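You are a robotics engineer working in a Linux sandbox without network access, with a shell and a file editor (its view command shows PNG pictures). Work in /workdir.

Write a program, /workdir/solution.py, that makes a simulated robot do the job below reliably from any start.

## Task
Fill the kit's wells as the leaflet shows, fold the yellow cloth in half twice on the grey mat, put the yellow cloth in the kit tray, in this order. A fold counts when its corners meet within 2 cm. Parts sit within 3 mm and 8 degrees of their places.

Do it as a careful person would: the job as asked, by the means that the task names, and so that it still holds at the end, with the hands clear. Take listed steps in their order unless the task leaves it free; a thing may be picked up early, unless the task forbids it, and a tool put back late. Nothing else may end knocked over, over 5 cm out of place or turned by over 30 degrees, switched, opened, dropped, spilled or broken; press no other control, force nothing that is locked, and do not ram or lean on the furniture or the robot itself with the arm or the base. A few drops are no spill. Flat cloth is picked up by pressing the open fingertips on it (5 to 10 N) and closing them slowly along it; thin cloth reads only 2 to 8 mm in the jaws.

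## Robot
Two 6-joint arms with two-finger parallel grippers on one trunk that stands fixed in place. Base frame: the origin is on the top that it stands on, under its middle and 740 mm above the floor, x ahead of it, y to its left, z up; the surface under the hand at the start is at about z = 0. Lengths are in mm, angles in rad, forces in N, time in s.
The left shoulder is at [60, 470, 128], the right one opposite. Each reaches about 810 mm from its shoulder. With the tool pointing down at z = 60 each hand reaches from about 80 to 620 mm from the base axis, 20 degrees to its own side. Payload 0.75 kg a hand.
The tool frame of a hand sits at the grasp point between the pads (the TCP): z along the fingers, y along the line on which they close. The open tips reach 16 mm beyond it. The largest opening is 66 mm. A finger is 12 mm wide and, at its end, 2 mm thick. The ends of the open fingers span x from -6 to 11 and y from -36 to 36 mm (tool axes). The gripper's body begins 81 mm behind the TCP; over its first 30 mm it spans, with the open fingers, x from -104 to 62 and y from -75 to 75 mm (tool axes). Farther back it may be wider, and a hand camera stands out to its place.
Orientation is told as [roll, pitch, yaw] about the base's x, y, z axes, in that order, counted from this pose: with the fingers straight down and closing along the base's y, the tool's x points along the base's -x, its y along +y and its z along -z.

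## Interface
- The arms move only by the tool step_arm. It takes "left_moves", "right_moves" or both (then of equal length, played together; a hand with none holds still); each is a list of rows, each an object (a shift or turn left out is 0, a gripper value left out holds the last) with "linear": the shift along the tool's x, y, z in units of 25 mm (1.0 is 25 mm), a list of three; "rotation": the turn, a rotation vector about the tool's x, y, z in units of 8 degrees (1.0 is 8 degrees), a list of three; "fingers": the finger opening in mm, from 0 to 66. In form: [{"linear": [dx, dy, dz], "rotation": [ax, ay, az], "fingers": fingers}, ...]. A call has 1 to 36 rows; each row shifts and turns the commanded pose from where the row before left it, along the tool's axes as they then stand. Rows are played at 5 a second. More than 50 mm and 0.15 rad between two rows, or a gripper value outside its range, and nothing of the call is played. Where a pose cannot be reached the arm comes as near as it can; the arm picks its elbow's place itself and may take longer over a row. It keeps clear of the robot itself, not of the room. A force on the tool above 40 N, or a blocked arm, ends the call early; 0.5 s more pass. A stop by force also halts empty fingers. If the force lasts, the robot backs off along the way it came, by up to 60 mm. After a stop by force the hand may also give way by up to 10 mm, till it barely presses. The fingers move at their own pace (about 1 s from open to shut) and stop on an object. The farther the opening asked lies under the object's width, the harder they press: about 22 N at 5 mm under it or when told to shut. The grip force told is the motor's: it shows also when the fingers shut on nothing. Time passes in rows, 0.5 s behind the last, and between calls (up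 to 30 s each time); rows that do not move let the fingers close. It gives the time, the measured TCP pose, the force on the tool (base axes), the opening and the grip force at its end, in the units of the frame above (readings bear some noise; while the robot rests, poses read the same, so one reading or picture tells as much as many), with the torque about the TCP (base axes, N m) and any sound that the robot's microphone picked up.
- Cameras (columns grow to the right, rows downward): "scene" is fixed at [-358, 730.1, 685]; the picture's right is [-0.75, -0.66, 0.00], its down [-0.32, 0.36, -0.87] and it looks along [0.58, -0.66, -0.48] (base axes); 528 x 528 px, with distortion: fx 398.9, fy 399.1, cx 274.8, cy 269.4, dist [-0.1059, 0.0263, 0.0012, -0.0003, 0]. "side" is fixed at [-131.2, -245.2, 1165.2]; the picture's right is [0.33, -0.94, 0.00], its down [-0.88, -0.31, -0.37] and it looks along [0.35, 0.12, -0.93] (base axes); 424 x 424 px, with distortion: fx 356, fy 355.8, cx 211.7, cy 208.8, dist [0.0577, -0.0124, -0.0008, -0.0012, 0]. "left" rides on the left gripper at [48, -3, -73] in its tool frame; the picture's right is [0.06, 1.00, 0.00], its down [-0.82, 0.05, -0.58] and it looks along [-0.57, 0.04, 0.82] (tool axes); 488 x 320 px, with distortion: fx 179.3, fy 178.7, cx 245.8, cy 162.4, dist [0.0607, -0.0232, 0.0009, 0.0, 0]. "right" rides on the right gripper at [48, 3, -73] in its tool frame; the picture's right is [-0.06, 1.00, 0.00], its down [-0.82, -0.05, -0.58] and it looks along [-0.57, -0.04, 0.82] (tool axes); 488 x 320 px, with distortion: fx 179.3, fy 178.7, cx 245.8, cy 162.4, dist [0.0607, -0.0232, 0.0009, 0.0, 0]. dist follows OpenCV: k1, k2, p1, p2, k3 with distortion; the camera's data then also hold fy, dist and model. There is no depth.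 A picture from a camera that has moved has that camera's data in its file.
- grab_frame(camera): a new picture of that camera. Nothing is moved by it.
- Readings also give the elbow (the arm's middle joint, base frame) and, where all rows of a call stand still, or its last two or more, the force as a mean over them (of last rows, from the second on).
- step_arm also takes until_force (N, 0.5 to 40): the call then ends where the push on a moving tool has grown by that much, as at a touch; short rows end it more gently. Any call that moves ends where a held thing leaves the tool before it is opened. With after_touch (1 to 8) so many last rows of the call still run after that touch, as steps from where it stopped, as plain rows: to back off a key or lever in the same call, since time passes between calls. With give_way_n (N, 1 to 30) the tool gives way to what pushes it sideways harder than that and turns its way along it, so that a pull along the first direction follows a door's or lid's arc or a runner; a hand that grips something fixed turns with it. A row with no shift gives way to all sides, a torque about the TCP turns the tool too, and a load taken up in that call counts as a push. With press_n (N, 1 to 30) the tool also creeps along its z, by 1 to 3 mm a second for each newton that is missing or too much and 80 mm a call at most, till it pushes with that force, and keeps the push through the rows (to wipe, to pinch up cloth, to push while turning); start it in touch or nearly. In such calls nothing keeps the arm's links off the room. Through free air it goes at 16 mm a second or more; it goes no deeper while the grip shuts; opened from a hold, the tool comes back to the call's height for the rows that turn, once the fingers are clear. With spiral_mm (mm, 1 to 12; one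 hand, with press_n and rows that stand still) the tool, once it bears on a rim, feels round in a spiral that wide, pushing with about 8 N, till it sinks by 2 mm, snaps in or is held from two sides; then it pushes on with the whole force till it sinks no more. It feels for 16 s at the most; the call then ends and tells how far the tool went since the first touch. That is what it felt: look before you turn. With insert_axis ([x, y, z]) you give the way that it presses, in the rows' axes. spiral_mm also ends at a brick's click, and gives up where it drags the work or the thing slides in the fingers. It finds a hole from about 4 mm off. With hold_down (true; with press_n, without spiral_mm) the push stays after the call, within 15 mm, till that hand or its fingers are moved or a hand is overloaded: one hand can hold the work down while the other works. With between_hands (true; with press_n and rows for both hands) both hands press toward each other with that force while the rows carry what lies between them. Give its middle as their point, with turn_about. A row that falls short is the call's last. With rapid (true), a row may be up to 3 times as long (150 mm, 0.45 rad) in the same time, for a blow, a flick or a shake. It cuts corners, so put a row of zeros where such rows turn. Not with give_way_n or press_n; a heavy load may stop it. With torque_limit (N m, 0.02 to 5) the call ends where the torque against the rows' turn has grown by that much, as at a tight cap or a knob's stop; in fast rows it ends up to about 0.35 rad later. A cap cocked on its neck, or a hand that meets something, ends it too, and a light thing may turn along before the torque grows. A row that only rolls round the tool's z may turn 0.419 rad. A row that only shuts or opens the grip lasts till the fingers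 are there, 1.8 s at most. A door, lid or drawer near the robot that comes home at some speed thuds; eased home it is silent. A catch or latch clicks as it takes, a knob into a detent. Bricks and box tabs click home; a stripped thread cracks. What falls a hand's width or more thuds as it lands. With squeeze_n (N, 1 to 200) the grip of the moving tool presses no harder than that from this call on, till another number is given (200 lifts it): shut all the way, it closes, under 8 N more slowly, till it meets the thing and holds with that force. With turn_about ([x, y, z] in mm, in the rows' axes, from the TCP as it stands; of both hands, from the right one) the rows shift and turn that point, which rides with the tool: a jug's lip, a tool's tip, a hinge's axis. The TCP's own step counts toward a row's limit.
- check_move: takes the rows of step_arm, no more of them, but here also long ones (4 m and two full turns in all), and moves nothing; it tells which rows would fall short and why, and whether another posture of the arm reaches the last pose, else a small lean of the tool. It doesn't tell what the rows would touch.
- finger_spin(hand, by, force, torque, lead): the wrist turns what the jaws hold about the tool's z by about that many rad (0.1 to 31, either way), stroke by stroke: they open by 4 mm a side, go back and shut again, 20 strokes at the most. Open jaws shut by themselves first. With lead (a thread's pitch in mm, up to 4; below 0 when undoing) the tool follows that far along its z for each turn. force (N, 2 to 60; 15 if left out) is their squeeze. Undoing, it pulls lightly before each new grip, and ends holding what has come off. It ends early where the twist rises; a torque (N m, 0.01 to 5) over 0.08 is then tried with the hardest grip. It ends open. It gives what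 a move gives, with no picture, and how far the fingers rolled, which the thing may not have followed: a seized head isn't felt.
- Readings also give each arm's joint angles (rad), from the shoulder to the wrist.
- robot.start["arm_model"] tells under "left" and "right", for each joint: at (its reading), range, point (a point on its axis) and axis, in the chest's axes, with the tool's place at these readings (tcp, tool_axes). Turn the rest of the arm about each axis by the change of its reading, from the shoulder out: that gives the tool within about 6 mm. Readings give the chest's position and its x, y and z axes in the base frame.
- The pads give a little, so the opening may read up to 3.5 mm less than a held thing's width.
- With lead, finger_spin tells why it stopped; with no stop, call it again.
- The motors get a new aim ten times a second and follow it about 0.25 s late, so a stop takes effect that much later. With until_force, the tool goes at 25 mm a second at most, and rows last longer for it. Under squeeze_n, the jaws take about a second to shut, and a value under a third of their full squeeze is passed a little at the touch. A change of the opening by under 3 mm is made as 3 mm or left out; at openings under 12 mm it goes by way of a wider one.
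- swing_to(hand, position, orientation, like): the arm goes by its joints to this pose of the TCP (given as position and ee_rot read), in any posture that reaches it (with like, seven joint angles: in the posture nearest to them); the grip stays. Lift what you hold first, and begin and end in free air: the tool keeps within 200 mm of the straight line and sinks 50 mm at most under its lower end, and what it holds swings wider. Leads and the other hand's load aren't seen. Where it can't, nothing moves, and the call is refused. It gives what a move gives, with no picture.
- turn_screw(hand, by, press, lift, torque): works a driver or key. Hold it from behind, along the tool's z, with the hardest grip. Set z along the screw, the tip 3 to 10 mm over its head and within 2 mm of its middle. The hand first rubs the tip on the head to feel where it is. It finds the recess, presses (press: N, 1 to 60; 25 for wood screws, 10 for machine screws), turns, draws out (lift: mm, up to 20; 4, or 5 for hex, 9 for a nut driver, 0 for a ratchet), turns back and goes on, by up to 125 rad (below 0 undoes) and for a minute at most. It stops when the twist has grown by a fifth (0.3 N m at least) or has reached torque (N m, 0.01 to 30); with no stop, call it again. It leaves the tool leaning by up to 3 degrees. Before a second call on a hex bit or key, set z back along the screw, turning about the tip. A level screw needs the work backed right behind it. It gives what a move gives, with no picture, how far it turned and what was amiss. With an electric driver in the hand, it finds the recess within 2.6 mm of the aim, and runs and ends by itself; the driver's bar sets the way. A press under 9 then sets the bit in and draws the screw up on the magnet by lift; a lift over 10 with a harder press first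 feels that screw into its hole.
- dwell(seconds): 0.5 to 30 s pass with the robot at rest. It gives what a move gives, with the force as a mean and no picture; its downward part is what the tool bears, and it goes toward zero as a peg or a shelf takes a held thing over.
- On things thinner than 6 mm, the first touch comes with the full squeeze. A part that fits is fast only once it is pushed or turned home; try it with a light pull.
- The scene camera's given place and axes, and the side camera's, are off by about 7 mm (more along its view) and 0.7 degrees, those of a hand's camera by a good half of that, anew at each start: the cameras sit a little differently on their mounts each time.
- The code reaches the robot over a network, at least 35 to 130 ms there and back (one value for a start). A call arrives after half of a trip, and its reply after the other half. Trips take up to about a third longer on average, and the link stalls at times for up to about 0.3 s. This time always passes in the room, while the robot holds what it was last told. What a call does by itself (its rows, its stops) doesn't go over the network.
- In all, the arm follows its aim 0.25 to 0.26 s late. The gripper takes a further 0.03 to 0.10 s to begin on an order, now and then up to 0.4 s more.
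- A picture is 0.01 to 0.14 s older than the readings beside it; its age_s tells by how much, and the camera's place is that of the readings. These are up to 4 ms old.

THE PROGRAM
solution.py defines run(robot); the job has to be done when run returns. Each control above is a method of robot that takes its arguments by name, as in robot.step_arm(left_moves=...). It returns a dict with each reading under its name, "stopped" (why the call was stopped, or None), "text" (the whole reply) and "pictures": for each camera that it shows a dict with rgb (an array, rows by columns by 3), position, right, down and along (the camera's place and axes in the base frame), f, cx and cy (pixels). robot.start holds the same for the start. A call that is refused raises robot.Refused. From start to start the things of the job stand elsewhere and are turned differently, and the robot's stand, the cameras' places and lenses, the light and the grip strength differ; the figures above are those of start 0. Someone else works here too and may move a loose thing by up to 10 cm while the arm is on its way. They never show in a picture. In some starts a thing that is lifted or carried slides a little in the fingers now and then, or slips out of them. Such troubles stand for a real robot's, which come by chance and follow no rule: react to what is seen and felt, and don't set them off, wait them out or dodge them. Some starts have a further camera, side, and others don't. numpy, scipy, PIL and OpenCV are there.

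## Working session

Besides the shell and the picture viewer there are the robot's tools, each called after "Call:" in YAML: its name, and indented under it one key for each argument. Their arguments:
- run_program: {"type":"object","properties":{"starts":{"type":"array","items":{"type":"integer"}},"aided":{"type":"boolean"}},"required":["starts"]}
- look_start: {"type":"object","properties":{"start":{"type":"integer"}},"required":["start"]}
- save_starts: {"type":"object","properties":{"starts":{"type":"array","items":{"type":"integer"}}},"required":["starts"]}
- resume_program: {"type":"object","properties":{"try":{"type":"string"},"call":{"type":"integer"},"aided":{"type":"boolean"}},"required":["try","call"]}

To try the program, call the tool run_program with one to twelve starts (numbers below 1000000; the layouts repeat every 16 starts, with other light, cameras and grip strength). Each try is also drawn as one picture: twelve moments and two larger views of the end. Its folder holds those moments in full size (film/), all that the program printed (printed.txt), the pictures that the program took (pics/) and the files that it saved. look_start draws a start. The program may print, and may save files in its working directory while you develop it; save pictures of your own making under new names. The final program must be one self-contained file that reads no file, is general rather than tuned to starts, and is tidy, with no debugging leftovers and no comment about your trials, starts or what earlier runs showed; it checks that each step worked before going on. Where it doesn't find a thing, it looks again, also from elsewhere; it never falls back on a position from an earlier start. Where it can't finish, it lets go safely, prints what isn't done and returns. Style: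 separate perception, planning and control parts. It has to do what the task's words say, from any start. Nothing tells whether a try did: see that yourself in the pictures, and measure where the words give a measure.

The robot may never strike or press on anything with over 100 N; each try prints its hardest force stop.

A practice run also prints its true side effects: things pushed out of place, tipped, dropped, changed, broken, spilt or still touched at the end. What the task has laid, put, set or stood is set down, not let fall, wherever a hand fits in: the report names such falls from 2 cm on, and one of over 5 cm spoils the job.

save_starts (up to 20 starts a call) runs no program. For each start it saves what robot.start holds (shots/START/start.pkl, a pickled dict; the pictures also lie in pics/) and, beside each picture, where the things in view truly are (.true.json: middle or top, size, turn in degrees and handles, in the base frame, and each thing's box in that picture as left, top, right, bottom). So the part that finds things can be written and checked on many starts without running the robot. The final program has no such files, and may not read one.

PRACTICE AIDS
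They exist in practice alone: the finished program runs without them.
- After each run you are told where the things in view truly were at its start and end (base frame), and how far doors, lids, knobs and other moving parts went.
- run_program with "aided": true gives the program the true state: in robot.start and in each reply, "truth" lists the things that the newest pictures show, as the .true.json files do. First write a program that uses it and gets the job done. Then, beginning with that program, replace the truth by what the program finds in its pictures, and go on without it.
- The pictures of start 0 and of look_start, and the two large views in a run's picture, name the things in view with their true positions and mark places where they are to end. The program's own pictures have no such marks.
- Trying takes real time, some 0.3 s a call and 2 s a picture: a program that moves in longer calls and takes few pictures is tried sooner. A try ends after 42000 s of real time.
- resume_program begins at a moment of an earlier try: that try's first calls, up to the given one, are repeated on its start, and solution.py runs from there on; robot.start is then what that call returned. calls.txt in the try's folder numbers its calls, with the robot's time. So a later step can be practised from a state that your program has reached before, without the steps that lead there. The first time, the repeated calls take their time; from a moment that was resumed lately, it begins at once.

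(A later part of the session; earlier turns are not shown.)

```bash
cd /workdir && cat src/10_geometry.py src/20_parts.py src/30_views.py
```

```text
"""Fill the cleaning kit's wells, fold the yellow cloth twice and lay it in the kit tray.

The file has five parts: geometry and the known shapes, perception, planning, control, and the job
that ties them together.  Lengths are in mm, angles in rad unless a name says otherwise.
"""
import copy
import itertools
from dataclasses import dataclass, field

import cv2
import numpy as np
from scipy.ndimage import map_coordinates
from scipy.spatial.transform import Rotation

# ======================================================================================
# Geometry and known shapes
# ======================================================================================

X, Y, Z = np.eye(3)
DEG = np.pi / 180
POINTING_DOWN = np.diag([-1.0, 1.0, -1.0])


class Unfinished(Exception):
    """A step of the job could not be done."""


def rotation(vector):
    return cv2.Rodrigues(np.asarray(vector, float))[0]


def rotation_vector(matrix):
    return Rotation.from_matrix(matrix).as_rotvec()


def norm(vectors):
    return np.linalg.norm(vectors, axis=-1)


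def unit(vectors):
    vectors = np.asarray(vectors, float)
    return vectors / np.maximum(norm(vectors), 1e-9)[..., None]


def wrap(angle):
    return (angle + np.pi) % (2 * np.pi) - np.pi


def heading(angle):
    """Level unit vectors at these angles from the x axis."""
    return np.stack([np.cos(angle), np.sin(angle), np.zeros_like(angle, float)], -1)


def bearing(vector):
    return np.arctan2(vector[1], vector[0])


def at_height(point, z):
    return np.array([point[0], point[1], z], float)


def grid(*axes):
    return np.array(list(itertools.product(*axes)), float)


class Pose:
    """A rigid placement; calling it maps points from its own frame to the outer one."""

    def __init__(self, p=(0, 0, 0), R=np.eye(3)):
        self.p, self.R = np.array(p, float), np.array(R, float)

    def __call__(self, points):
        return np.asarray(points, float) @ self.R.T + self.p

    def __mul__(self, other):
        return Pose(self(other.p), self.R @ other.R)

    def inverse(self):
        return Pose(-self.R.T @ self.p, self.R.T)

    def shifted(self, shift):
        return Pose(self.p + shift, self.R)

    def nudged(self, twist):
        """Shifted by twist[:3] and turned about its own origin by twist[3:]."""
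        return Pose(self.p + twist[:3], rotation(twist[3:]) @ self.R)

    @property
    def yaw(self):
        return bearing(self.R[:, 0])

    @property
    def facing(self):
        """The yaw of a tool pose: the way that the hand's camera looks."""
        return wrap(bearing(self.R[:, 1]) - np.pi / 2)


def placed(x, y, yaw):
    """The pose of a thing that stands on the table."""
    return Pose([x, y, 0], rotation(yaw * Z))


def tool_pose(position, yaw, pitch=0.0, roll=0.0):
    """A tool pose; with no pitch and roll the fingers point down, and the camera looks along yaw."""
    return Pose(position, Rotation.from_euler("xyz", [roll, pitch, yaw]).as_matrix() @ POINTING_DOWN)


def robust_fit(residuals, start, prior, spread, scale, rounds=5):
    """Gauss-Newton fit that plays down residuals beyond scale; prior and spread hold each unknown."""
    x = np.array(start, float)
    for _ in range(rounds):
        r = residuals(x)
        jacobian = np.array([residuals(x + step) - r for step in np.diag(spread * 1e-3)]).T * 1e3
        weight = 1 / (scale ** 2 + r ** 2) / 4
        hessian = jacobian.T @ (jacobian * weight[:, None]) + np.eye(len(x))
        x = x - spread * np.linalg.solve(hessian, jacobian.T @ (weight * r) + (x - prior) / spread)
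    return x


class Arm:
    """Kinematics of one arm, and the errors by which its true pose differs from the one read.

    The errors are six joint offsets, two bends under the arm's weight, the shift and tilt of its
    foot and the shift and turn of the hand's camera.
    """

    ERROR_SPREAD = np.r_[np.array([1.5, 1, 1, 3, 2, 3, 0.5, 0.5]) * DEG, 3, 3, 2, 0.2 * DEG, 0.2 * DEG,
                         4, 4, 4, np.full(3, 0.4 * DEG)]

    def __init__(self, model, chest):
        joints = [0, 1, 3, 4, 5, 6]
        shoulder, elbow, wrist = np.array(model["point"])[[1, 3, 5]]
        self.shoulder = shoulder + chest
        self.upper, self.fore = norm(elbow - shoulder), norm(wrist - elbow)
        self.hand = norm(model["tcp"] - wrist)
        outward = np.cross(model["axis"][1], Z)
        self.bend = np.arctan2((elbow - shoulder) @ outward, (elbow - shoulder)[2]) - model["at"][1]
        self.limits = np.array(model["range"])[joints]
        self.errors = np.zeros(len(self.ERROR_SPREAD))
        self.mount = None

    def elbow_and_wrist(self, q):
        outward = heading(q[0])
        upper, fore = q[1] + self.bend, q[1] + q[2]
        elbow = self.shoulder + self.upper * (np.sin(upper) * outward + np.cos(upper) * Z)
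        return elbow, elbow + self.fore * (np.sin(fore) * outward + np.cos(fore) * Z)

    def read_pose(self, q):
        """The tool pose that the robot tells at these joint angles."""
        R = (rotation(q[0] * Z) @ rotation((q[1] + q[2]) * Y)
             @ rotation(q[3] * Z) @ rotation(q[4] * Y) @ rotation(q[5] * Z))
        return Pose(self.elbow_and_wrist(q)[1] + self.hand * R[:, 2], R)

    def read_joints(self, pose):
        """Inverse of read_pose, elbow up and wrist bent down; the arm is stretched if too short."""
        wrist = pose.p - self.hand * pose.R[:, 2] - self.shoulder
        reach = norm(wrist)
        cosines = np.array([self.upper ** 2 + reach ** 2 - self.fore ** 2, self.fore ** 2 + reach ** 2 - self.upper ** 2])
        raised, lowered = np.arccos(np.clip(cosines / (2 * reach * np.array([self.upper, self.fore])), -1, 1))
        waist, slope = bearing(wrist), np.arccos(wrist[2] / reach)
        shoulder, fore = slope - raised - self.bend, slope + lowered
        W = (rotation(waist * Z) @ rotation(fore * Y)).T @ pose.R
        return np.array([waist, shoulder, fore - shoulder, np.arctan2(W[1, 2], W[0, 2]),
                         np.arccos(np.clip(W[2, 2], -1, 1)), np.arctan2(W[2, 1], -W[2, 0])])

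    def levers(self, q):
        """How far the arm's weight hangs out from the shoulder and from the elbow, about 0 to 1."""
        fore = np.sin(q[1] + q[2])
        return np.array([0.6 * np.sin(q[1] + self.bend) + 0.4 * fore, fore])

    def joint_errors(self, q, errors):
        return errors[:6] + np.r_[0, errors[6:8] * (self.levers(q) - [0.5, 0.9]), 0, 0, 0]

    def foot_error(self, errors):
        tilt = rotation([errors[11], errors[12], 0])
        return Pose(errors[8:11] + self.shoulder - tilt @ self.shoulder, tilt)

    def true_pose(self, q, errors=None):
        errors = self.errors if errors is None else errors
        return self.foot_error(errors) * self.read_pose(q + self.joint_errors(q, errors))

    def true_mount(self, errors=None):
        """The hand camera's pose in the tool frame."""
        return self.mount.nudged((self.errors if errors is None else errors)[13:])

    def joints(self, pose):
        """The joint readings at which the tool truly has this pose."""
        q = self.read_joints(self.foot_error(self.errors).inverse() * pose)
        return q - self.joint_errors(q, self.errors)

    def margin(self, q):
        """The least angle left to a joint's end, a stretched elbow or a straight wrist."""
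        return min((q - self.limits[:, 0]).min(), (self.limits[:, 1] - q).min(),
                   q[2] - self.bend - 0.2, q[4] - 0.2, 2.0 - abs(q[3]))


# A finger's cross-sections in the tool frame: z, least x, greatest x, thickness beyond the opening.
FINGER_SECTIONS = [(16, -1, 9, 2), (-10, -10, 17, 12), (-40, -20, 34, 24), (-70, -20, 30, 24)]
# A finger as the hand's camera sees it: two convex pieces, with y counted from the opening.
FINGER_PIECES = np.array([[(9.3, 0, 16.3), (-1, 0, 16.3), (9.3, 2, 16.3), (15, 11, -10), (17.5, 17, -27), (-25, 5, -60), (0, 30, -55)],
                          [(17, 14, -20), (17.5, 17, -27), (20, 30, -36), (17, 60, -40), (-20, 110, -58), (-25, 5, -60), (0, 5, -20)]])
TIP = np.array([4.0, 0.0, 16.0])
PAD = np.array([4.0, 0.0, 10.0])
FULL_GAP = 66.0

TRAY_RIM = np.array([133.4, 127.8, 30.4])
TRAY_FOOT = np.array([130.2, 126.1, 5.0])
TRAY_INSIDE = np.array([129.2, 123.5])
TRAY_FLOOR = 4.0
FOAM_FRONT, FOAM_TOP = 65.7, 28.5
WELLS_X = 100.5
MAT_HALF = np.array([310.0, 460.0, 0.0])
LEAFLET_HALF = np.array([96.5, 210.0, 0.0])
LEAFLET_HEIGHT = 265.0
CLOTH_SIDE = 300.0


def hand_points(gap):
    """Points on those faces of a hand that can meet something, in the tool frame."""
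    sections = np.array(FINGER_SECTIONS[::-1], float)
    fingers = []
    for z in (16, 7, -2, -11, -21, -32, -44, -57):
        low, high, thick = (np.interp(z, sections[:, 0], column) for column in sections.T[1:])
        sides = gap / 2 + np.linspace(0, thick, 2 + int(thick / 13))
        fingers.append(grid(np.linspace(low, high, 2 + int((high - low) / 13)), np.r_[sides, -sides], [z]))
    wrist = [48 * heading(np.arange(12) * np.pi / 6) + z * Z for z in (-125, -160, -195, -230)]
    return np.concatenate(fingers + wrist + [grid(np.linspace(-22, 28, 5), np.linspace(-78, 78, 13), [-72]),
                                             grid([40, 52, 64], [-18, -6, 6, 18], [-68]),
                                             grid(np.linspace(-112, -36, 7), np.linspace(-33, 33, 6), [-85]),
                                             grid([-112, 66], [-30, 0, 30], [-115, -145])])


@dataclass(eq=False)
class Part:
    """A round part of the kit and its well.

    The profile runs from the foot up: height, radius, and the colour of the band below that height.
    The mark is the colour by which the part is found.
    """
    name: str
    well_y: float
    well_radius: float
    grip_height: float
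    mark: str
    profile: list

    def __post_init__(self):
        self.heights, self.radii = np.array([ring[:2] for ring in self.profile], float).T
        self.height, self.radius = self.heights[-1], self.radii.max()
        self.well = Pose([WELLS_X, self.well_y, TRAY_FLOOR])

    def radius_at(self, z):
        return np.interp(z, self.heights, self.radii, left=0, right=0)

    def colour_at(self, z):
        return self.profile[np.clip(np.searchsorted(self.heights, z), 1, len(self.profile) - 1)][2]

    def rings(self, heights, spokes=12, beyond=0.0):
        """Points round the part at these heights, on its surface or so far beyond it."""
        z, angle = grid(heights, np.arange(spokes) * 2 * np.pi / spokes).T
        return (self.radius_at(z)[:, None] + beyond) * heading(angle) + z[:, None] * Z

    def is_clear(self, points, eye, reaches, room):
        """Whether the line from each point toward the eye stays that much outside the part at these reaches."""
        line = points[:, None] + unit(eye - points)[:, None] * reaches[:, None]
        inside = (line[..., 2] > 0) & (line[..., 2] < self.height)
        return ~(inside & (norm(line[..., :2]) < self.radius_at(line[..., 2]) + room)).any(1)


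# In the order of the leaflet's steps.
PARTS = [
    Part("swab tube", -57.6, 13.73, 62, "purple",
         [(0, 12.1, "pale"), (1, 13.1, "pale"), (71.7, 13.1, "pale"), (83.5, 13.1, "purple")]),
    Part("air blower", -9.6, 19.85, 38, "black",
         [(0, 16.1, "black"), (3.5, 17, "black"), (7.5, 17.9, "black"), (12.3, 18.7, "black"), (18, 19.1, "black"),
          (23.6, 19.2, "black"), (29.3, 18.8, "black"), (35, 18, "black"), (40.7, 16.6, "black"), (45.4, 15, "black"),
          (50.2, 12.7, "black"), (54, 10.1, "black"), (57.8, 6.1, "black"), (65.5, 6.1, "steel"), (69.5, 3, "steel"),
          (97.3, 1.5, "steel")]),
    Part("dust brush", -99.4, 11.16, 41, "red",
         [(0, 9, "red"), (1, 10, "red"), (37.6, 10, "red"), (50.4, 9.5, "steel"), (69, 11.7, "black")]),
    Part("spray bottle", 98.6, 17.28, 52, "green",
         [(0, 15.6, "pale"), (1, 16.6, "pale"), (65.3, 16.6, "pale"), (76.7, 10.5, "pale"), (99.5, 10.5, "green")]),
    Part("putty jar", 45.4, 22.95, 37, "orange",
         [(0, 21, "rust"), (1, 22, "rust"), (8.6, 22, "rust"), (30, 22, "pale"), (44.7, 22, "orange")]),
]


# ======================================================================================
# Perception: pictures
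# ======================================================================================

class View:
    """A picture with its lens and the best known pose of its camera."""

    def __init__(self, picture):
        self.rgb = np.asarray(picture["rgb"], np.float32)
        self.focal = np.array([picture["f"], picture.get("fy", picture["f"])], float)
        self.centre = np.array([picture["cx"], picture["cy"]], float)
        self.distortion = np.array(picture.get("dist", np.zeros(5)), float)
        axes = Rotation.from_matrix(np.array([picture["right"], picture["down"], picture["along"]]).T)
        self.pose = self.read_pose = Pose(picture["position"], axes.as_matrix())
        self.hidden = np.zeros(self.rgb.shape[:2], np.uint8)
        self.hand = self.joints = self.gap = None
        self._colours = {}

    def project(self, points, pose=None):
        """Pixels of points; those behind the camera land far outside the picture."""
        local = (pose or self.pose).inverse()(points)
        depth = np.maximum(local[..., 2], 1e-3)
        x, y = local[..., 0] / depth, local[..., 1] / depth
        k1, k2, p1, p2, k3 = self.distortion
        bx, by = np.clip(x, -2, 2), np.clip(y, -2, 2)
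        r2 = np.minimum(x * x + y * y, 3.2)
        gain = 1 + r2 * (k1 + r2 * (k2 + r2 * k3))
        return self.centre + self.focal * np.stack([x * gain + 2 * p1 * bx * by + p2 * (r2 + 2 * bx * bx),
                                                    y * gain + p1 * (r2 + 2 * by * by) + 2 * p2 * bx * by], -1)

    def rays(self, pixels):
        scaled = (np.asarray(pixels, float).reshape(-1, 1, 2) - self.centre) / self.focal
        flat = cv2.undistortPoints(scaled, np.eye(3), self.distortion)[:, 0]
        return unit(np.c_[flat, np.ones(len(flat))] @ self.pose.R.T)

    def hide(self, points, pose=None, border=3):
        """Marks the outline of a convex thing as hiding what lies behind it."""
        pixels = np.clip(self.project(points, pose), -3000, 3000).astype(np.int32)
        hull = cv2.convexHull(pixels)
        cv2.fillConvexPoly(self.hidden, hull, 1)
        cv2.polylines(self.hidden, [hull], True, 1, 2 * border)

    def hide_fingers(self, mount, border=3, least_x=-np.inf):
        """Starts the hidden area anew with the hand's fingers, as far as they lie beyond least_x."""
        self.hidden = np.zeros_like(self.hidden)
        for side, piece in itertools.product((1, -1), np.maximum(FINGER_PIECES, [least_x, -np.inf, -np.inf])):
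            self.hide((piece + self.gap / 2 * Y) * [1, side, 1], mount, border)

    def lookup(self, image, pixels):
        """The image's values at these pixels, and whether each is in the picture and not hidden."""
        height, width = self.hidden.shape
        u, v = np.rint(np.clip(pixels[..., 0], 0, width - 1)).astype(int), np.rint(np.clip(pixels[..., 1], 0, height - 1)).astype(int)
        seen = (u > 0) & (u < width - 1) & (v > 0) & (v < height - 1) & (self.hidden[v, u] == 0)
        return image[v, u], seen

    @property
    def balanced(self):
        """The picture with its colour cast and brightness taken out, the grey mat being 1."""
        if "balanced" not in self._colours:
            colours, seen = self.lookup(self.rgb, self.project(grid(range(0, 440, 15), range(-500, 380, 15), [0])))
            grey = seen & (np.ptp(colours, axis=1) < 0.25 * colours.max(1)) & (colours.mean(1) > 70)
            mat = np.median(colours[grey], 0) if grey.sum() > 20 else np.array([135, 135, 145])
            self._colours["balanced"] = (self.rgb / mat).astype(np.float32)
        return self._colours["balanced"]

    def colour(self, name):
        """A map from -1 to 1 of how much each pixel is of the named colour; "not blue" and such work too."""
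        if name.startswith("not "):
            return -self.colour(name[4:])
        if name not in self._colours:
            r, g, b = np.moveaxis(cv2.GaussianBlur(self.balanced, (0, 0), 0.7), -1, 0)
            light = (r + g + b) / 3
            tests = COLOURS[name](r / (light + 0.1), g / (light + 0.1), b / (light + 0.1), light)
            self._colours[name] = np.clip(np.min(tests, 0) / 0.08, -1, 1).astype(np.float32)
        return self._colours[name]


# Each colour is a list of tests that must be positive, on the shares of r, g and b and on the lightness.
COLOURS = {
    "blue": lambda r, g, b, light: [b - r - 0.33, g - r - 0.08, b - g, light - 0.3],
    "wood": lambda r, g, b, light: [r - b - 0.22, 0.7 - (r - b), light - 0.75],
    "mat": lambda r, g, b, light: [0.16 - abs(r - b), 0.16 - abs(g - b), light - 0.62, 1.28 - light],
    "white": lambda r, g, b, light: [0.3 - abs(r - b), light - 1.28],
    "dark": lambda r, g, b, light: [0.3 - abs(r - b), 0.58 - light],
    "black": lambda r, g, b, light: [0.3 - abs(r - b), 0.3 * (0.45 - light)],
    "yellow": lambda r, g, b, light: [g - b - 0.45, 0.42 - (r - g), r - g + 0.1],
    "orange": lambda r, g, b, light: [r - g - 0.42, g - b - 0.12],
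    "red": lambda r, g, b, light: [r - g - 0.35, 0.15 - abs(g - b)],
    "green": lambda r, g, b, light: [g - r - 0.25, g - b - 0.05],
    "purple": lambda r, g, b, light: [b - g - 0.28, r - g - 0.05],
}


def likeness(view, template, place):
    """How well a view agrees with a template, a list of (colour, points), for each of many places.

    place maps the template's points to an array of places by points by 3.
    """
    total = 0
    for colour, points in template:
        values, seen = view.lookup(view.colour(colour), view.project(place(points)))
        total = total + (values * seen).sum(-1)
    return total


def likeness_on_table(views, template, places):
    """The same summed over views, for places given as rows of x, y and yaw."""
    forward = heading(places[:, 2])[:, None]
    left, origin = np.cross(Z, forward), (places * [1, 1, 0])[:, None]
    spread = {id(p): origin + p[:, :1] * forward + p[:, 1:2] * left + p[:, 2:] * Z for _, p in template}
    return sum(likeness(view, template, lambda points: spread[id(points)]) for view in views)


def search_table(views, template, xs, ys, yaws, tries=1):
    """The best place of a template: on a grid, then on a finer grid round each of the best few."""
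    places, results = grid(xs, ys, yaws), []
    steps = np.array([axis[1] - axis[0] for axis in (xs, ys, yaws)])
    coarse = likeness_on_table(views, template, places)
    for _ in range(tries):
        best = places[coarse.argmax()]
        coarse[(abs(places - best) < 1.5 * steps).all(1)] = -np.inf
        near = best + steps * grid(*[np.linspace(-1, 1, 9)] * 3)
        scores = likeness_on_table(views, template, near)
        results.append((scores.max(), near[scores >= scores.max() - 0.02 * abs(scores.max())].mean(0)))
    return placed(*max(results, key=lambda result: result[0])[1])


@dataclass
class Edge:
    """Points on an edge of a thing, each with the edge's direction and a direction out of the thing."""
    points: np.ndarray
    along: np.ndarray
    outward: np.ndarray

    @staticmethod
    def line(start, end, outward, count):
        points = np.linspace(start, end, count)
        return Edge(points, np.tile(unit(points[-1] - points[0]), (count, 1)), np.tile(outward, (count, 1)))

    @staticmethod
    def circle(centre, radius, angles):
        outward = heading(angles)
        return Edge(centre + radius * outward, np.cross(Z, outward), outward)

    @staticmethod
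    def joined(edges):
        return Edge(*(np.concatenate([getattr(e, name) for e in edges]) for name in ("points", "along", "outward")))


@dataclass
class Sighting:
    """Where a view shows the points of an edge; only the offset across the edge is known."""
    points: np.ndarray
    pixels: np.ndarray
    across: np.ndarray

    def misses(self, view, camera):
        """Offsets in pixels, were the camera at this pose in the edge's own frame."""
        return ((view.project(self.points, camera) - self.pixels) * self.across).sum(1)

    @staticmethod
    def joined(sightings):
        return Sighting(*(np.concatenate([getattr(s, name) for s in sightings]) for name in ("points", "pixels", "across")))


def sight(view, camera, edge, image, reach, least_step, use_hidden=False):
    """Finds, within reach pixels of each point of an edge, where the image falls most steeply outward.

    In an image with several channels any change of colour counts.
    """
    pixels = view.project(edge.points, camera)
    seen = view.lookup(view.hidden, pixels)[1] | use_hidden
    edge, pixels = Edge(edge.points[seen], edge.along[seen], edge.outward[seen]), pixels[seen]
    along = unit(view.project(edge.points + 0.1 * edge.along, camera) - pixels)
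    across = along[:, ::-1] * [-1, 1]
    across *= np.sign(((view.project(edge.points + 0.1 * edge.outward, camera) - pixels) * across).sum(1))[:, None]
    offsets = np.arange(-reach - 0.75, reach + 0.76, 0.25)
    spots = (pixels[:, None, None] + offsets[:, None, None] * across[:, None, None]
             + np.array([-1, 0, 1])[:, None] * along[:, None, None])
    profile = np.stack([map_coordinates(channel, [spots[..., 1], spots[..., 0]], order=1, mode="nearest").mean(2)
                        for channel in np.moveaxis(np.atleast_3d(image), -1, 0)], -1)
    step, offsets = profile[:, :-6] - profile[:, 6:], offsets[3:-3]
    step = step[..., 0] if image.ndim == 2 else norm(step)
    peak, height = step.argmax(1), step.max(1)
    weight = np.maximum(step - height[:, None] / 2, 0) * (abs(offsets - offsets[peak, None]) < 1.6) + 1e-9
    found = pixels + across * (weight @ offsets / weight.sum(1))[:, None]
    good = (height > least_step) & (peak > 0) & (peak < len(offsets) - 1) & (view.lookup(view.hidden, found)[1] | use_hidden)
    return Sighting(edge.points[good], found[good], across[good])


def track(views, sighter, place, spread, reaches):
    """Fits a thing's pose, place(unknowns), to its edges; gives it and the count of edge points that agree."""
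    def misses(x):
        frame = place(x).inverse()
        return np.concatenate([seen.misses(view, frame * view.pose) for view, seen in zip(views, found)])

    x = np.zeros(len(spread))
    for reach in reaches:
        found = [sighter(view, place(x).inverse() * view.pose, reach) for view in views]
        x = robust_fit(misses, x, 0, np.array(spread, float), reach / 6, rounds=3)
    return place(x), int((abs(misses(x)) < 0.7).sum())


def on_table(pose):
    """The ways in which a thing can move on the table: along x, along y and in yaw."""
    return lambda x: pose.nudged(np.array([x[0], x[1], 0, 0, 0, x[2]]))
```

```bash
cd /workdir && cat src/35_scene.py src/40_find_parts.py
```

```text
# ======================================================================================
# Perception: tray, mat and leaflet, and the arms' calibration on them
# ======================================================================================

def outline(half, count):
    """Points round a level rectangle of these half sides, at the height half[2]."""
    run = np.linspace(-0.85, 0.85, count)
    return np.concatenate([grid([-1, 1], run, [1]), grid(run, [-1, 1], [1])]) * half


TRAY_TEMPLATE = [("blue", np.r_[grid(np.linspace(-120, 50, 4), [-112, -60, 60, 112], [15]), grid([-120, 50], [-20, 20], [15])]),
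                 ("dark", grid([78, 124], np.linspace(-112, 112, 6), [FOAM_TOP])),
                 ("not blue", outline(TRAY_RIM + [16, 16, -15], 5))]
MAT_TEMPLATE = [("not wood", outline(MAT_HALF - [12, 12, 0], 12)), ("wood", outline(MAT_HALF + [12, 12, 0], 12))]


def leaflet_face(up, across):
    """Points in the plane of the leaflet's front, by share of its height and by y."""
    spots = grid(up, across)
    return np.c_[LEAFLET_HALF[0] * (spots[:, 0] - 1), spots[:, 1], LEAFLET_HEIGHT * spots[:, 0]]


LEAFLET_TEMPLATE = [("white", np.r_[leaflet_face([0.03, 0.86], np.linspace(-200, 200, 9)),
                                    leaflet_face(np.linspace(0.1, 0.8, 6), [-204, 204])]),
                    ("not white", np.r_[grid([-LEAFLET_HALF[0] - 9], np.linspace(-200, 200, 12), [0]),
                                        leaflet_face(np.linspace(0.03, 0.3, 5), [-222, 222])])]


def tray_edges(eye):
    """The tray's edges that show from a point in its frame: those out of blue, and those out of black."""
    blue, black = [], []
    for axis, run in ((X, 112 * Y), (Y, 116 * X)):
        for outward in (axis, -axis):
            beyond = eye @ outward - TRAY_RIM @ axis
            if abs(beyond - 10) > 30:
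                size = TRAY_RIM if beyond < 0 else TRAY_FOOT
                middle = (outward + Z) * size
                blue.append(Edge.line(middle - run, middle + run, outward, 32))
    for corner, other, inward in (((1, -1), (1, 1), -X), ((1, 1), (0.6, 1), -Y), ((1, -1), (0.6, -1), Y)):
        start, end = (np.r_[ends * TRAY_INSIDE, FOAM_TOP] for ends in (np.array(corner), np.array(other)))
        if (eye - start) @ inward < 0:
            start, end = at_height(start, TRAY_RIM[2]), at_height(end, TRAY_RIM[2])
        blue.append(Edge.line(start + 10 * unit(end - start), end - 4 * unit(end - start), inward, int(norm(end - start) / 6)))
    middle = np.array([FOAM_FRONT, 0, FOAM_TOP if eye[0] > FOAM_FRONT else TRAY_FLOOR])
    blue.append(Edge.line(middle - 116 * Y, middle + 116 * Y, X, 36))
    angles = np.linspace(0, 2 * np.pi, 20, endpoint=False)
    for part in PARTS:
        centre = np.array([WELLS_X, part.well_y, FOAM_TOP])
        rim = centre + part.well_radius * heading(angles)
        on_floor = rim + (rim - eye) * (FOAM_TOP - TRAY_FLOOR) / (eye[2] - FOAM_TOP)
        beyond = norm((on_floor - centre)[:, :2]) - part.well_radius
        blue.append(Edge.circle(centre, part.well_radius, angles[beyond < -2.5]))
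        black.append(Edge.circle(centre, part.well_radius, angles[beyond > 3.5]))
    return Edge.joined(blue), Edge.joined(black)


def sight_tray(view, camera, reach):
    blue, black = tray_edges(camera.p)
    return Sighting.joined([sight(view, camera, blue, view.rgb[..., 2] - view.rgb[..., 0], reach, 12),
                            sight(view, camera, black, -view.rgb.mean(2), min(reach, 3), 6)])


def sight_mat(view, camera, reach):
    edges = [Edge.line(outward * MAT_HALF - 0.95 * run * MAT_HALF, outward * MAT_HALF + 0.95 * run * MAT_HALF, outward, 40)
             for outward, run in ((X, Y), (-X, Y), (Y, X), (-Y, X))]
    return sight(view, camera, Edge.joined(edges), view.rgb[..., 2] - view.rgb[..., 0], reach, 14)


def finger_edges(gap):
    edges = []
    for side in (1, -1):
        near, far, back, outer, flank = np.array([[9.1, 0, 16], [-0.9, 0, 16], [-15.1, 3.3, -30], [9.1, 1.5, 16], [14.8, 10.8, -10]]) * [1, side, 1] + side * gap / 2 * Y
        for start, end, outward, count in ((near, far, Z, 6), (far, back, -X, 12), (outer, flank, X + side * Y, 12)):
            edges.append(Edge.line(start + 0.15 * (end - start), end - 0.15 * (end - start), outward, count))
    return Edge.joined(edges)


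def sight_fingers(views, mount):
    """The open fingers' outline in the median of a hand's views, where all else is blurred away."""
    view, grey = views[0], np.median([v.rgb.mean(2) for v in views], 0)
    edge = finger_edges(view.gap)
    shifts = grid(*[range(-12, 13)] * 3)
    inside, outside = (view.lookup(np.minimum(grey, 110), view.project(edge.points + sign * 1.5 * edge.outward - shifts[:, None], mount))[0]
                       for sign in (-1, 1))
    twist, spread = np.r_[shifts[(outside - inside).sum(1).argmax()], 0, 0, 0], Arm.ERROR_SPREAD[13:]
    for reach in (5, 2.5):
        found = sight(view, mount.nudged(twist), edge, -grey, reach, 12, use_hidden=True)
        twist = robust_fit(lambda x: found.misses(view, mount.nudged(x)), twist, 0, spread, reach / 10)
    return found, twist


@dataclass
class Scene:
    """What is known of the things on the table."""
    tray: Pose = None
    mat: Pose = None
    leaflet: Pose = None
    parts: dict = field(default_factory=dict)


def turned_onto_mat(view, mat):
    """The view's pose, turned by up to some degrees so that the mat lies where the view shows it."""
    turns = grid(*[np.arange(-7, 7.1, 1) * DEG] * 3)
    matrices = Rotation.from_rotvec(turns).as_matrix()
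    scores = likeness(view, MAT_TEMPLATE, lambda points: (mat(points) - view.pose.p) @ matrices + view.pose.p)
    scores = scores - 0.1 * (norm(turns) / DEG) ** 2
    return view.pose.nudged(np.r_[0, 0, 0, turns[scores > scores.max() - 1].mean(0)])


def adjust(arms, views, fingers, landmarks, reaches):
    """Fits the arms' errors and the poses of landmarks, given as {sighter: pose}, to all views at once.

    Sets the errors and the views' poses; gives the landmarks' poses and how many edge points of each agree.
    """
    count = len(Arm.ERROR_SPREAD) * len(arms)
    spread = np.r_[np.tile(Arm.ERROR_SPREAD, len(arms)), [50, 50, 0.2] * len(landmarks)]
    x = np.r_[np.concatenate([arm.errors for arm in arms.values()]), np.zeros(3 * len(landmarks))]

    def unpack(x):
        errors = dict(zip(arms, x[:count].reshape(len(arms), -1)))
        cameras = [arms[v.hand].true_pose(v.joints, errors[v.hand]) * arms[v.hand].true_mount(errors[v.hand]) for v in views]
        return errors, cameras, [on_table(pose)(move) for pose, move in zip(landmarks.values(), x[count:].reshape(-1, 3))]

    def misses(x):
        errors, cameras, poses = unpack(x)
        result = [np.concatenate([seen.misses(view, pose.inverse() * camera) for seen, view, camera in zip(found, views, cameras)])
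                  for found, pose in zip(sightings, poses)]
        return result + [2 * seen.misses(view, arms[view.hand].true_mount(errors[view.hand])) for view, seen in fingers]

    poses = list(landmarks.values())
    for reach in reaches:
        sightings = [[sighter(view, pose.inverse() * view.pose, reach) for view in views] for sighter, pose in zip(landmarks, poses)]
        x = robust_fit(lambda x: np.concatenate(misses(x)), x, 0, spread, reach / 6, rounds=3)
        errors, cameras, poses = unpack(x)
        for view, camera in zip(views, cameras):
            view.pose = camera
    for hand, arm in arms.items():
        arm.errors = errors[hand]
    return poses, [int((abs(miss) < 0.7).sum()) for miss in misses(x)[:len(poses)]]


def calibrate(arms, views):
    """Finds mat, tray and leaflet in the hands' views, and the arms' errors with which all views agree."""
    fingers = []
    for hand, arm in arms.items():
        own = [view for view in views if view.hand == hand]
        arm.errors = np.zeros(len(arm.ERROR_SPREAD))
        seen, arm.errors[13:] = sight_fingers(own, arm.mount)
        fingers.append((own[0], seen))
        for view in own:
            view.hide_fingers(arm.true_mount())
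            view.pose = arm.true_pose(view.joints) * arm.true_mount()
    mat = search_table(views, MAT_TEMPLATE, np.arange(120, 420, 15), np.arange(-220, 100, 15), np.arange(-12, 13, 4) * DEG)
    for view in views:
        view.pose = turned_onto_mat(view, mat)
    (mat,), _ = adjust(arms, views, fingers, {sight_mat: mat}, (12, 8, 4))
    tray = find_tray(views)
    (mat, tray), agreeing = adjust(arms, views, fingers, {sight_mat: mat, sight_tray: tray}, (8, 5, 2.5))
    LOG("agreeing", agreeing)
    leaflet = search_table(views, LEAFLET_TEMPLATE, np.arange(380, 640, 12), np.arange(-320, 240, 16), np.arange(-15, 16, 5) * DEG)
    return Scene(tray, mat, leaflet), agreeing


def find_tray(views):
    return search_table(views, TRAY_TEMPLATE, np.arange(0, 420, 24), np.arange(-420, 330, 24), np.arange(-180, 180, 12) * DEG, tries=6)


def fit_tray(view, tray):
    """The tray's pose as a close view shows it, or None if it isn't about where it was."""
    pose, agreeing = track([view], sight_tray, on_table(tray), [3, 3, 0.01], (6, 3, 2))
    return pose if agreeing >= 20 else None


# ======================================================================================
# Perception: the kit's parts
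# ======================================================================================

def part_edges(part, eye):
    """The outline and the rims of a part that show from a point in its frame."""
    heights, radii = np.r_[0, part.heights, part.height], np.r_[0, part.radii, 0]
    colours = ["foot"] + [ring[2] for ring in part.profile[1:]] + ["top"]
    normals = unit(np.c_[np.diff(heights), -np.diff(radii)])
    facing, distance, edges = bearing(eye), max(norm(eye[:2]), 1e-6), []
    needed = radii[:-1] * normals[:, 0] + (heights[:-1] - eye[2]) * normals[:, 1]
    angles = (np.arange(24) + 0.5) * np.pi / 12
    in_front = distance * normals[:, :1] * np.cos(angles) > needed[:, None]
    for band in range(1, len(normals)):
        z, radius, (out, up) = heights[band], radii[band], normals[band]
        marked = radius > 8 and colours[band - 1] != colours[band]
        ring = Edge.circle(z * Z, radius, facing + angles[(in_front[band - 1] != in_front[band]) | (marked & in_front[band])])
        middle = normals[band - 1] + normals[band]
        edges.append(Edge(ring.points, ring.along, middle[0] * ring.outward + middle[1] * Z))
        length = heights[band + 1] - z
        if length > 7 and abs(needed[band]) < distance * out:
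            for side in heading(facing + np.array([1, -1]) * np.arccos(needed[band] / (distance * out))):
                foot, head = radius * side + z * Z, radii[band + 1] * side + heights[band + 1] * Z
                edges.append(Edge.line(foot + 2 * unit(head - foot), head - 2 * unit(head - foot), out * side + up * Z, int(1 + length / 5)))
    edge = Edge.joined(edges)
    shown = part.is_clear(edge.points, eye, np.arange(1.0, 110, 2), -0.3)
    return Edge(edge.points[shown], edge.along[shown], edge.outward[shown])


def part_sighter(part):
    return lambda view, camera, reach: sight(view, camera, part_edges(part, camera.p), view.rgb, reach, 14)


def part_template(part, eye):
    """The coloured spots of a part that show from a point in its frame, and spots just beside them."""
    heights = np.arange(3, part.height - 2, 4)
    top = np.r_[[part.height * Z], part.rings([part.height], 8, -0.4 * part.radii[-1])]
    template = []
    for colour in sorted({ring[2] for ring in part.profile} & set(COLOURS)):
        own = [z for z in heights if part.colour_at(z) == colour]
        on = np.r_[part.rings(own), top[:len(top) * (part.colour_at(part.height) == colour)]]
        beside = np.r_[part.rings(own[::2], 16, 4), part.rings([max(own) + 2], 16, 4)]
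        template += [(colour, on[part.is_clear(on, eye, np.arange(4.0, 110, 3), 1.2)]),
                     ("not " + colour, beside[part.is_clear(beside, eye, np.arange(-110.0, 110, 3), 2)])]
    return template


def part_likeness(views, part, poses):
    """For each of some poses close together, how well the views agree with it; about 1 for each view that does."""
    origins, turns = np.array([pose.p for pose in poses]), np.array([pose.R.T for pose in poses])
    total = 0
    for view in views:
        template = [entry for entry in part_template(part, poses[len(poses) // 2].inverse()(view.pose.p)) if len(entry[1])]
        for colour, points in template:
            weight = 1 if colour.endswith(part.mark) else 0.3
            total = total + weight * (0.35 if colour.startswith("not") else 0.65) / len(points) * likeness(
                view, [(colour, points)], lambda points: points @ turns + origins[:, None])
    return total


def shows_colours(views, part, pose):
    """The share of the part's coloured spots in sight that have their colour, and the count of those in sight."""
    agree = []
    for view in views:
        for colour, points in part_template(part, pose.inverse()(view.pose.p))[::2]:
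            values, seen = view.lookup(view.colour(colour), view.project(pose(points)))
            agree.extend(values[seen] > 0)
    return np.sum(agree) / max(len(agree), 1), len(agree)


def fit_part(views, part, place, spread, axes):
    """The pose place(x) of a part by its edges, from x = 0 or from where on a grid its colours fit; None if not there."""
    options = grid(*axes)
    scores = part_likeness(views, part, [place(x) for x in options]) - 0.01 * norm(options / spread)
    fits = []
    for start, weight in ((0, 1.15), (options[scores.argmax()], 1)):
        pose, agreeing = track(views, part_sighter(part), lambda x: place(start + x), spread, (5, 3, 2))
        share, count = shows_colours(views, part, pose)
        if agreeing >= 15 and count >= 5 and share > 0.55:
            fits.append((weight * agreeing * share, pose))
    return max(fits, key=lambda fit: fit[0])[1] if fits else None


def fit_resting_part(views, part, pose, reach=12):
    shifts = np.arange(-reach, reach + 1, 2.0)
    return fit_part(views, part, on_table(pose), [6, 6, 0.01], (shifts, shifts, [0]))


def fit_held_part(view, part, tool, hold):
    """The pose of a part in the tool frame; it may have slid in the fingers or swung about them."""
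    def place(x):
        return tool * Pose(PAD).nudged(np.r_[x, 0]) * Pose(-PAD) * hold

    view = copy.copy(view)
    view.hide_fingers(tool.inverse() * view.pose, 2, PAD[0])
    pose = fit_part([view], part, place, [1.5, 1, 2, 0.02, 0.05],
                    (np.arange(-6, 7, 2), [-1.5, 0, 1.5], np.arange(-6, 19, 3), [0], np.arange(-18, 19, 3) * DEG))
    return pose and tool.inverse() * pose


def search_part(views, part, scene):
    """Looks for a standing part all over the table; None if it isn't found."""
    heights = [z for z in np.arange(part.height - 1, 8, -6) if part.colour_at(z) == part.mark][:5]
    template = [(part.mark, np.r_[np.outer(heights, Z), part.rings(heights[:1], 4, -0.5 * part.radius_at(heights[0]))]),
                ("not " + part.mark, part.rings(heights[-1:], 6, 16))]
    places = grid(np.arange(20, 640, 6), np.arange(-620, 400, 6), [0])
    places = places[needed_lift(scene, places[:, None] + 6 * Z, 5, without=PARTS) <= 0]
    scores = likeness_on_table(views, template, places)
    for _ in range(4):
        best = places[scores.argmax()]
        guess = placed(*best)
        near = sorted((view for view in views if shows_colours([view], part, guess)[1] >= 5), key=lambda view: norm(view.pose.p - guess.p))
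        pose = near and fit_resting_part(near[:5], part, guess, reach=8)
        if pose:
            return pose
        scores[norm(places - best) < 30] = -np.inf
    return None
```

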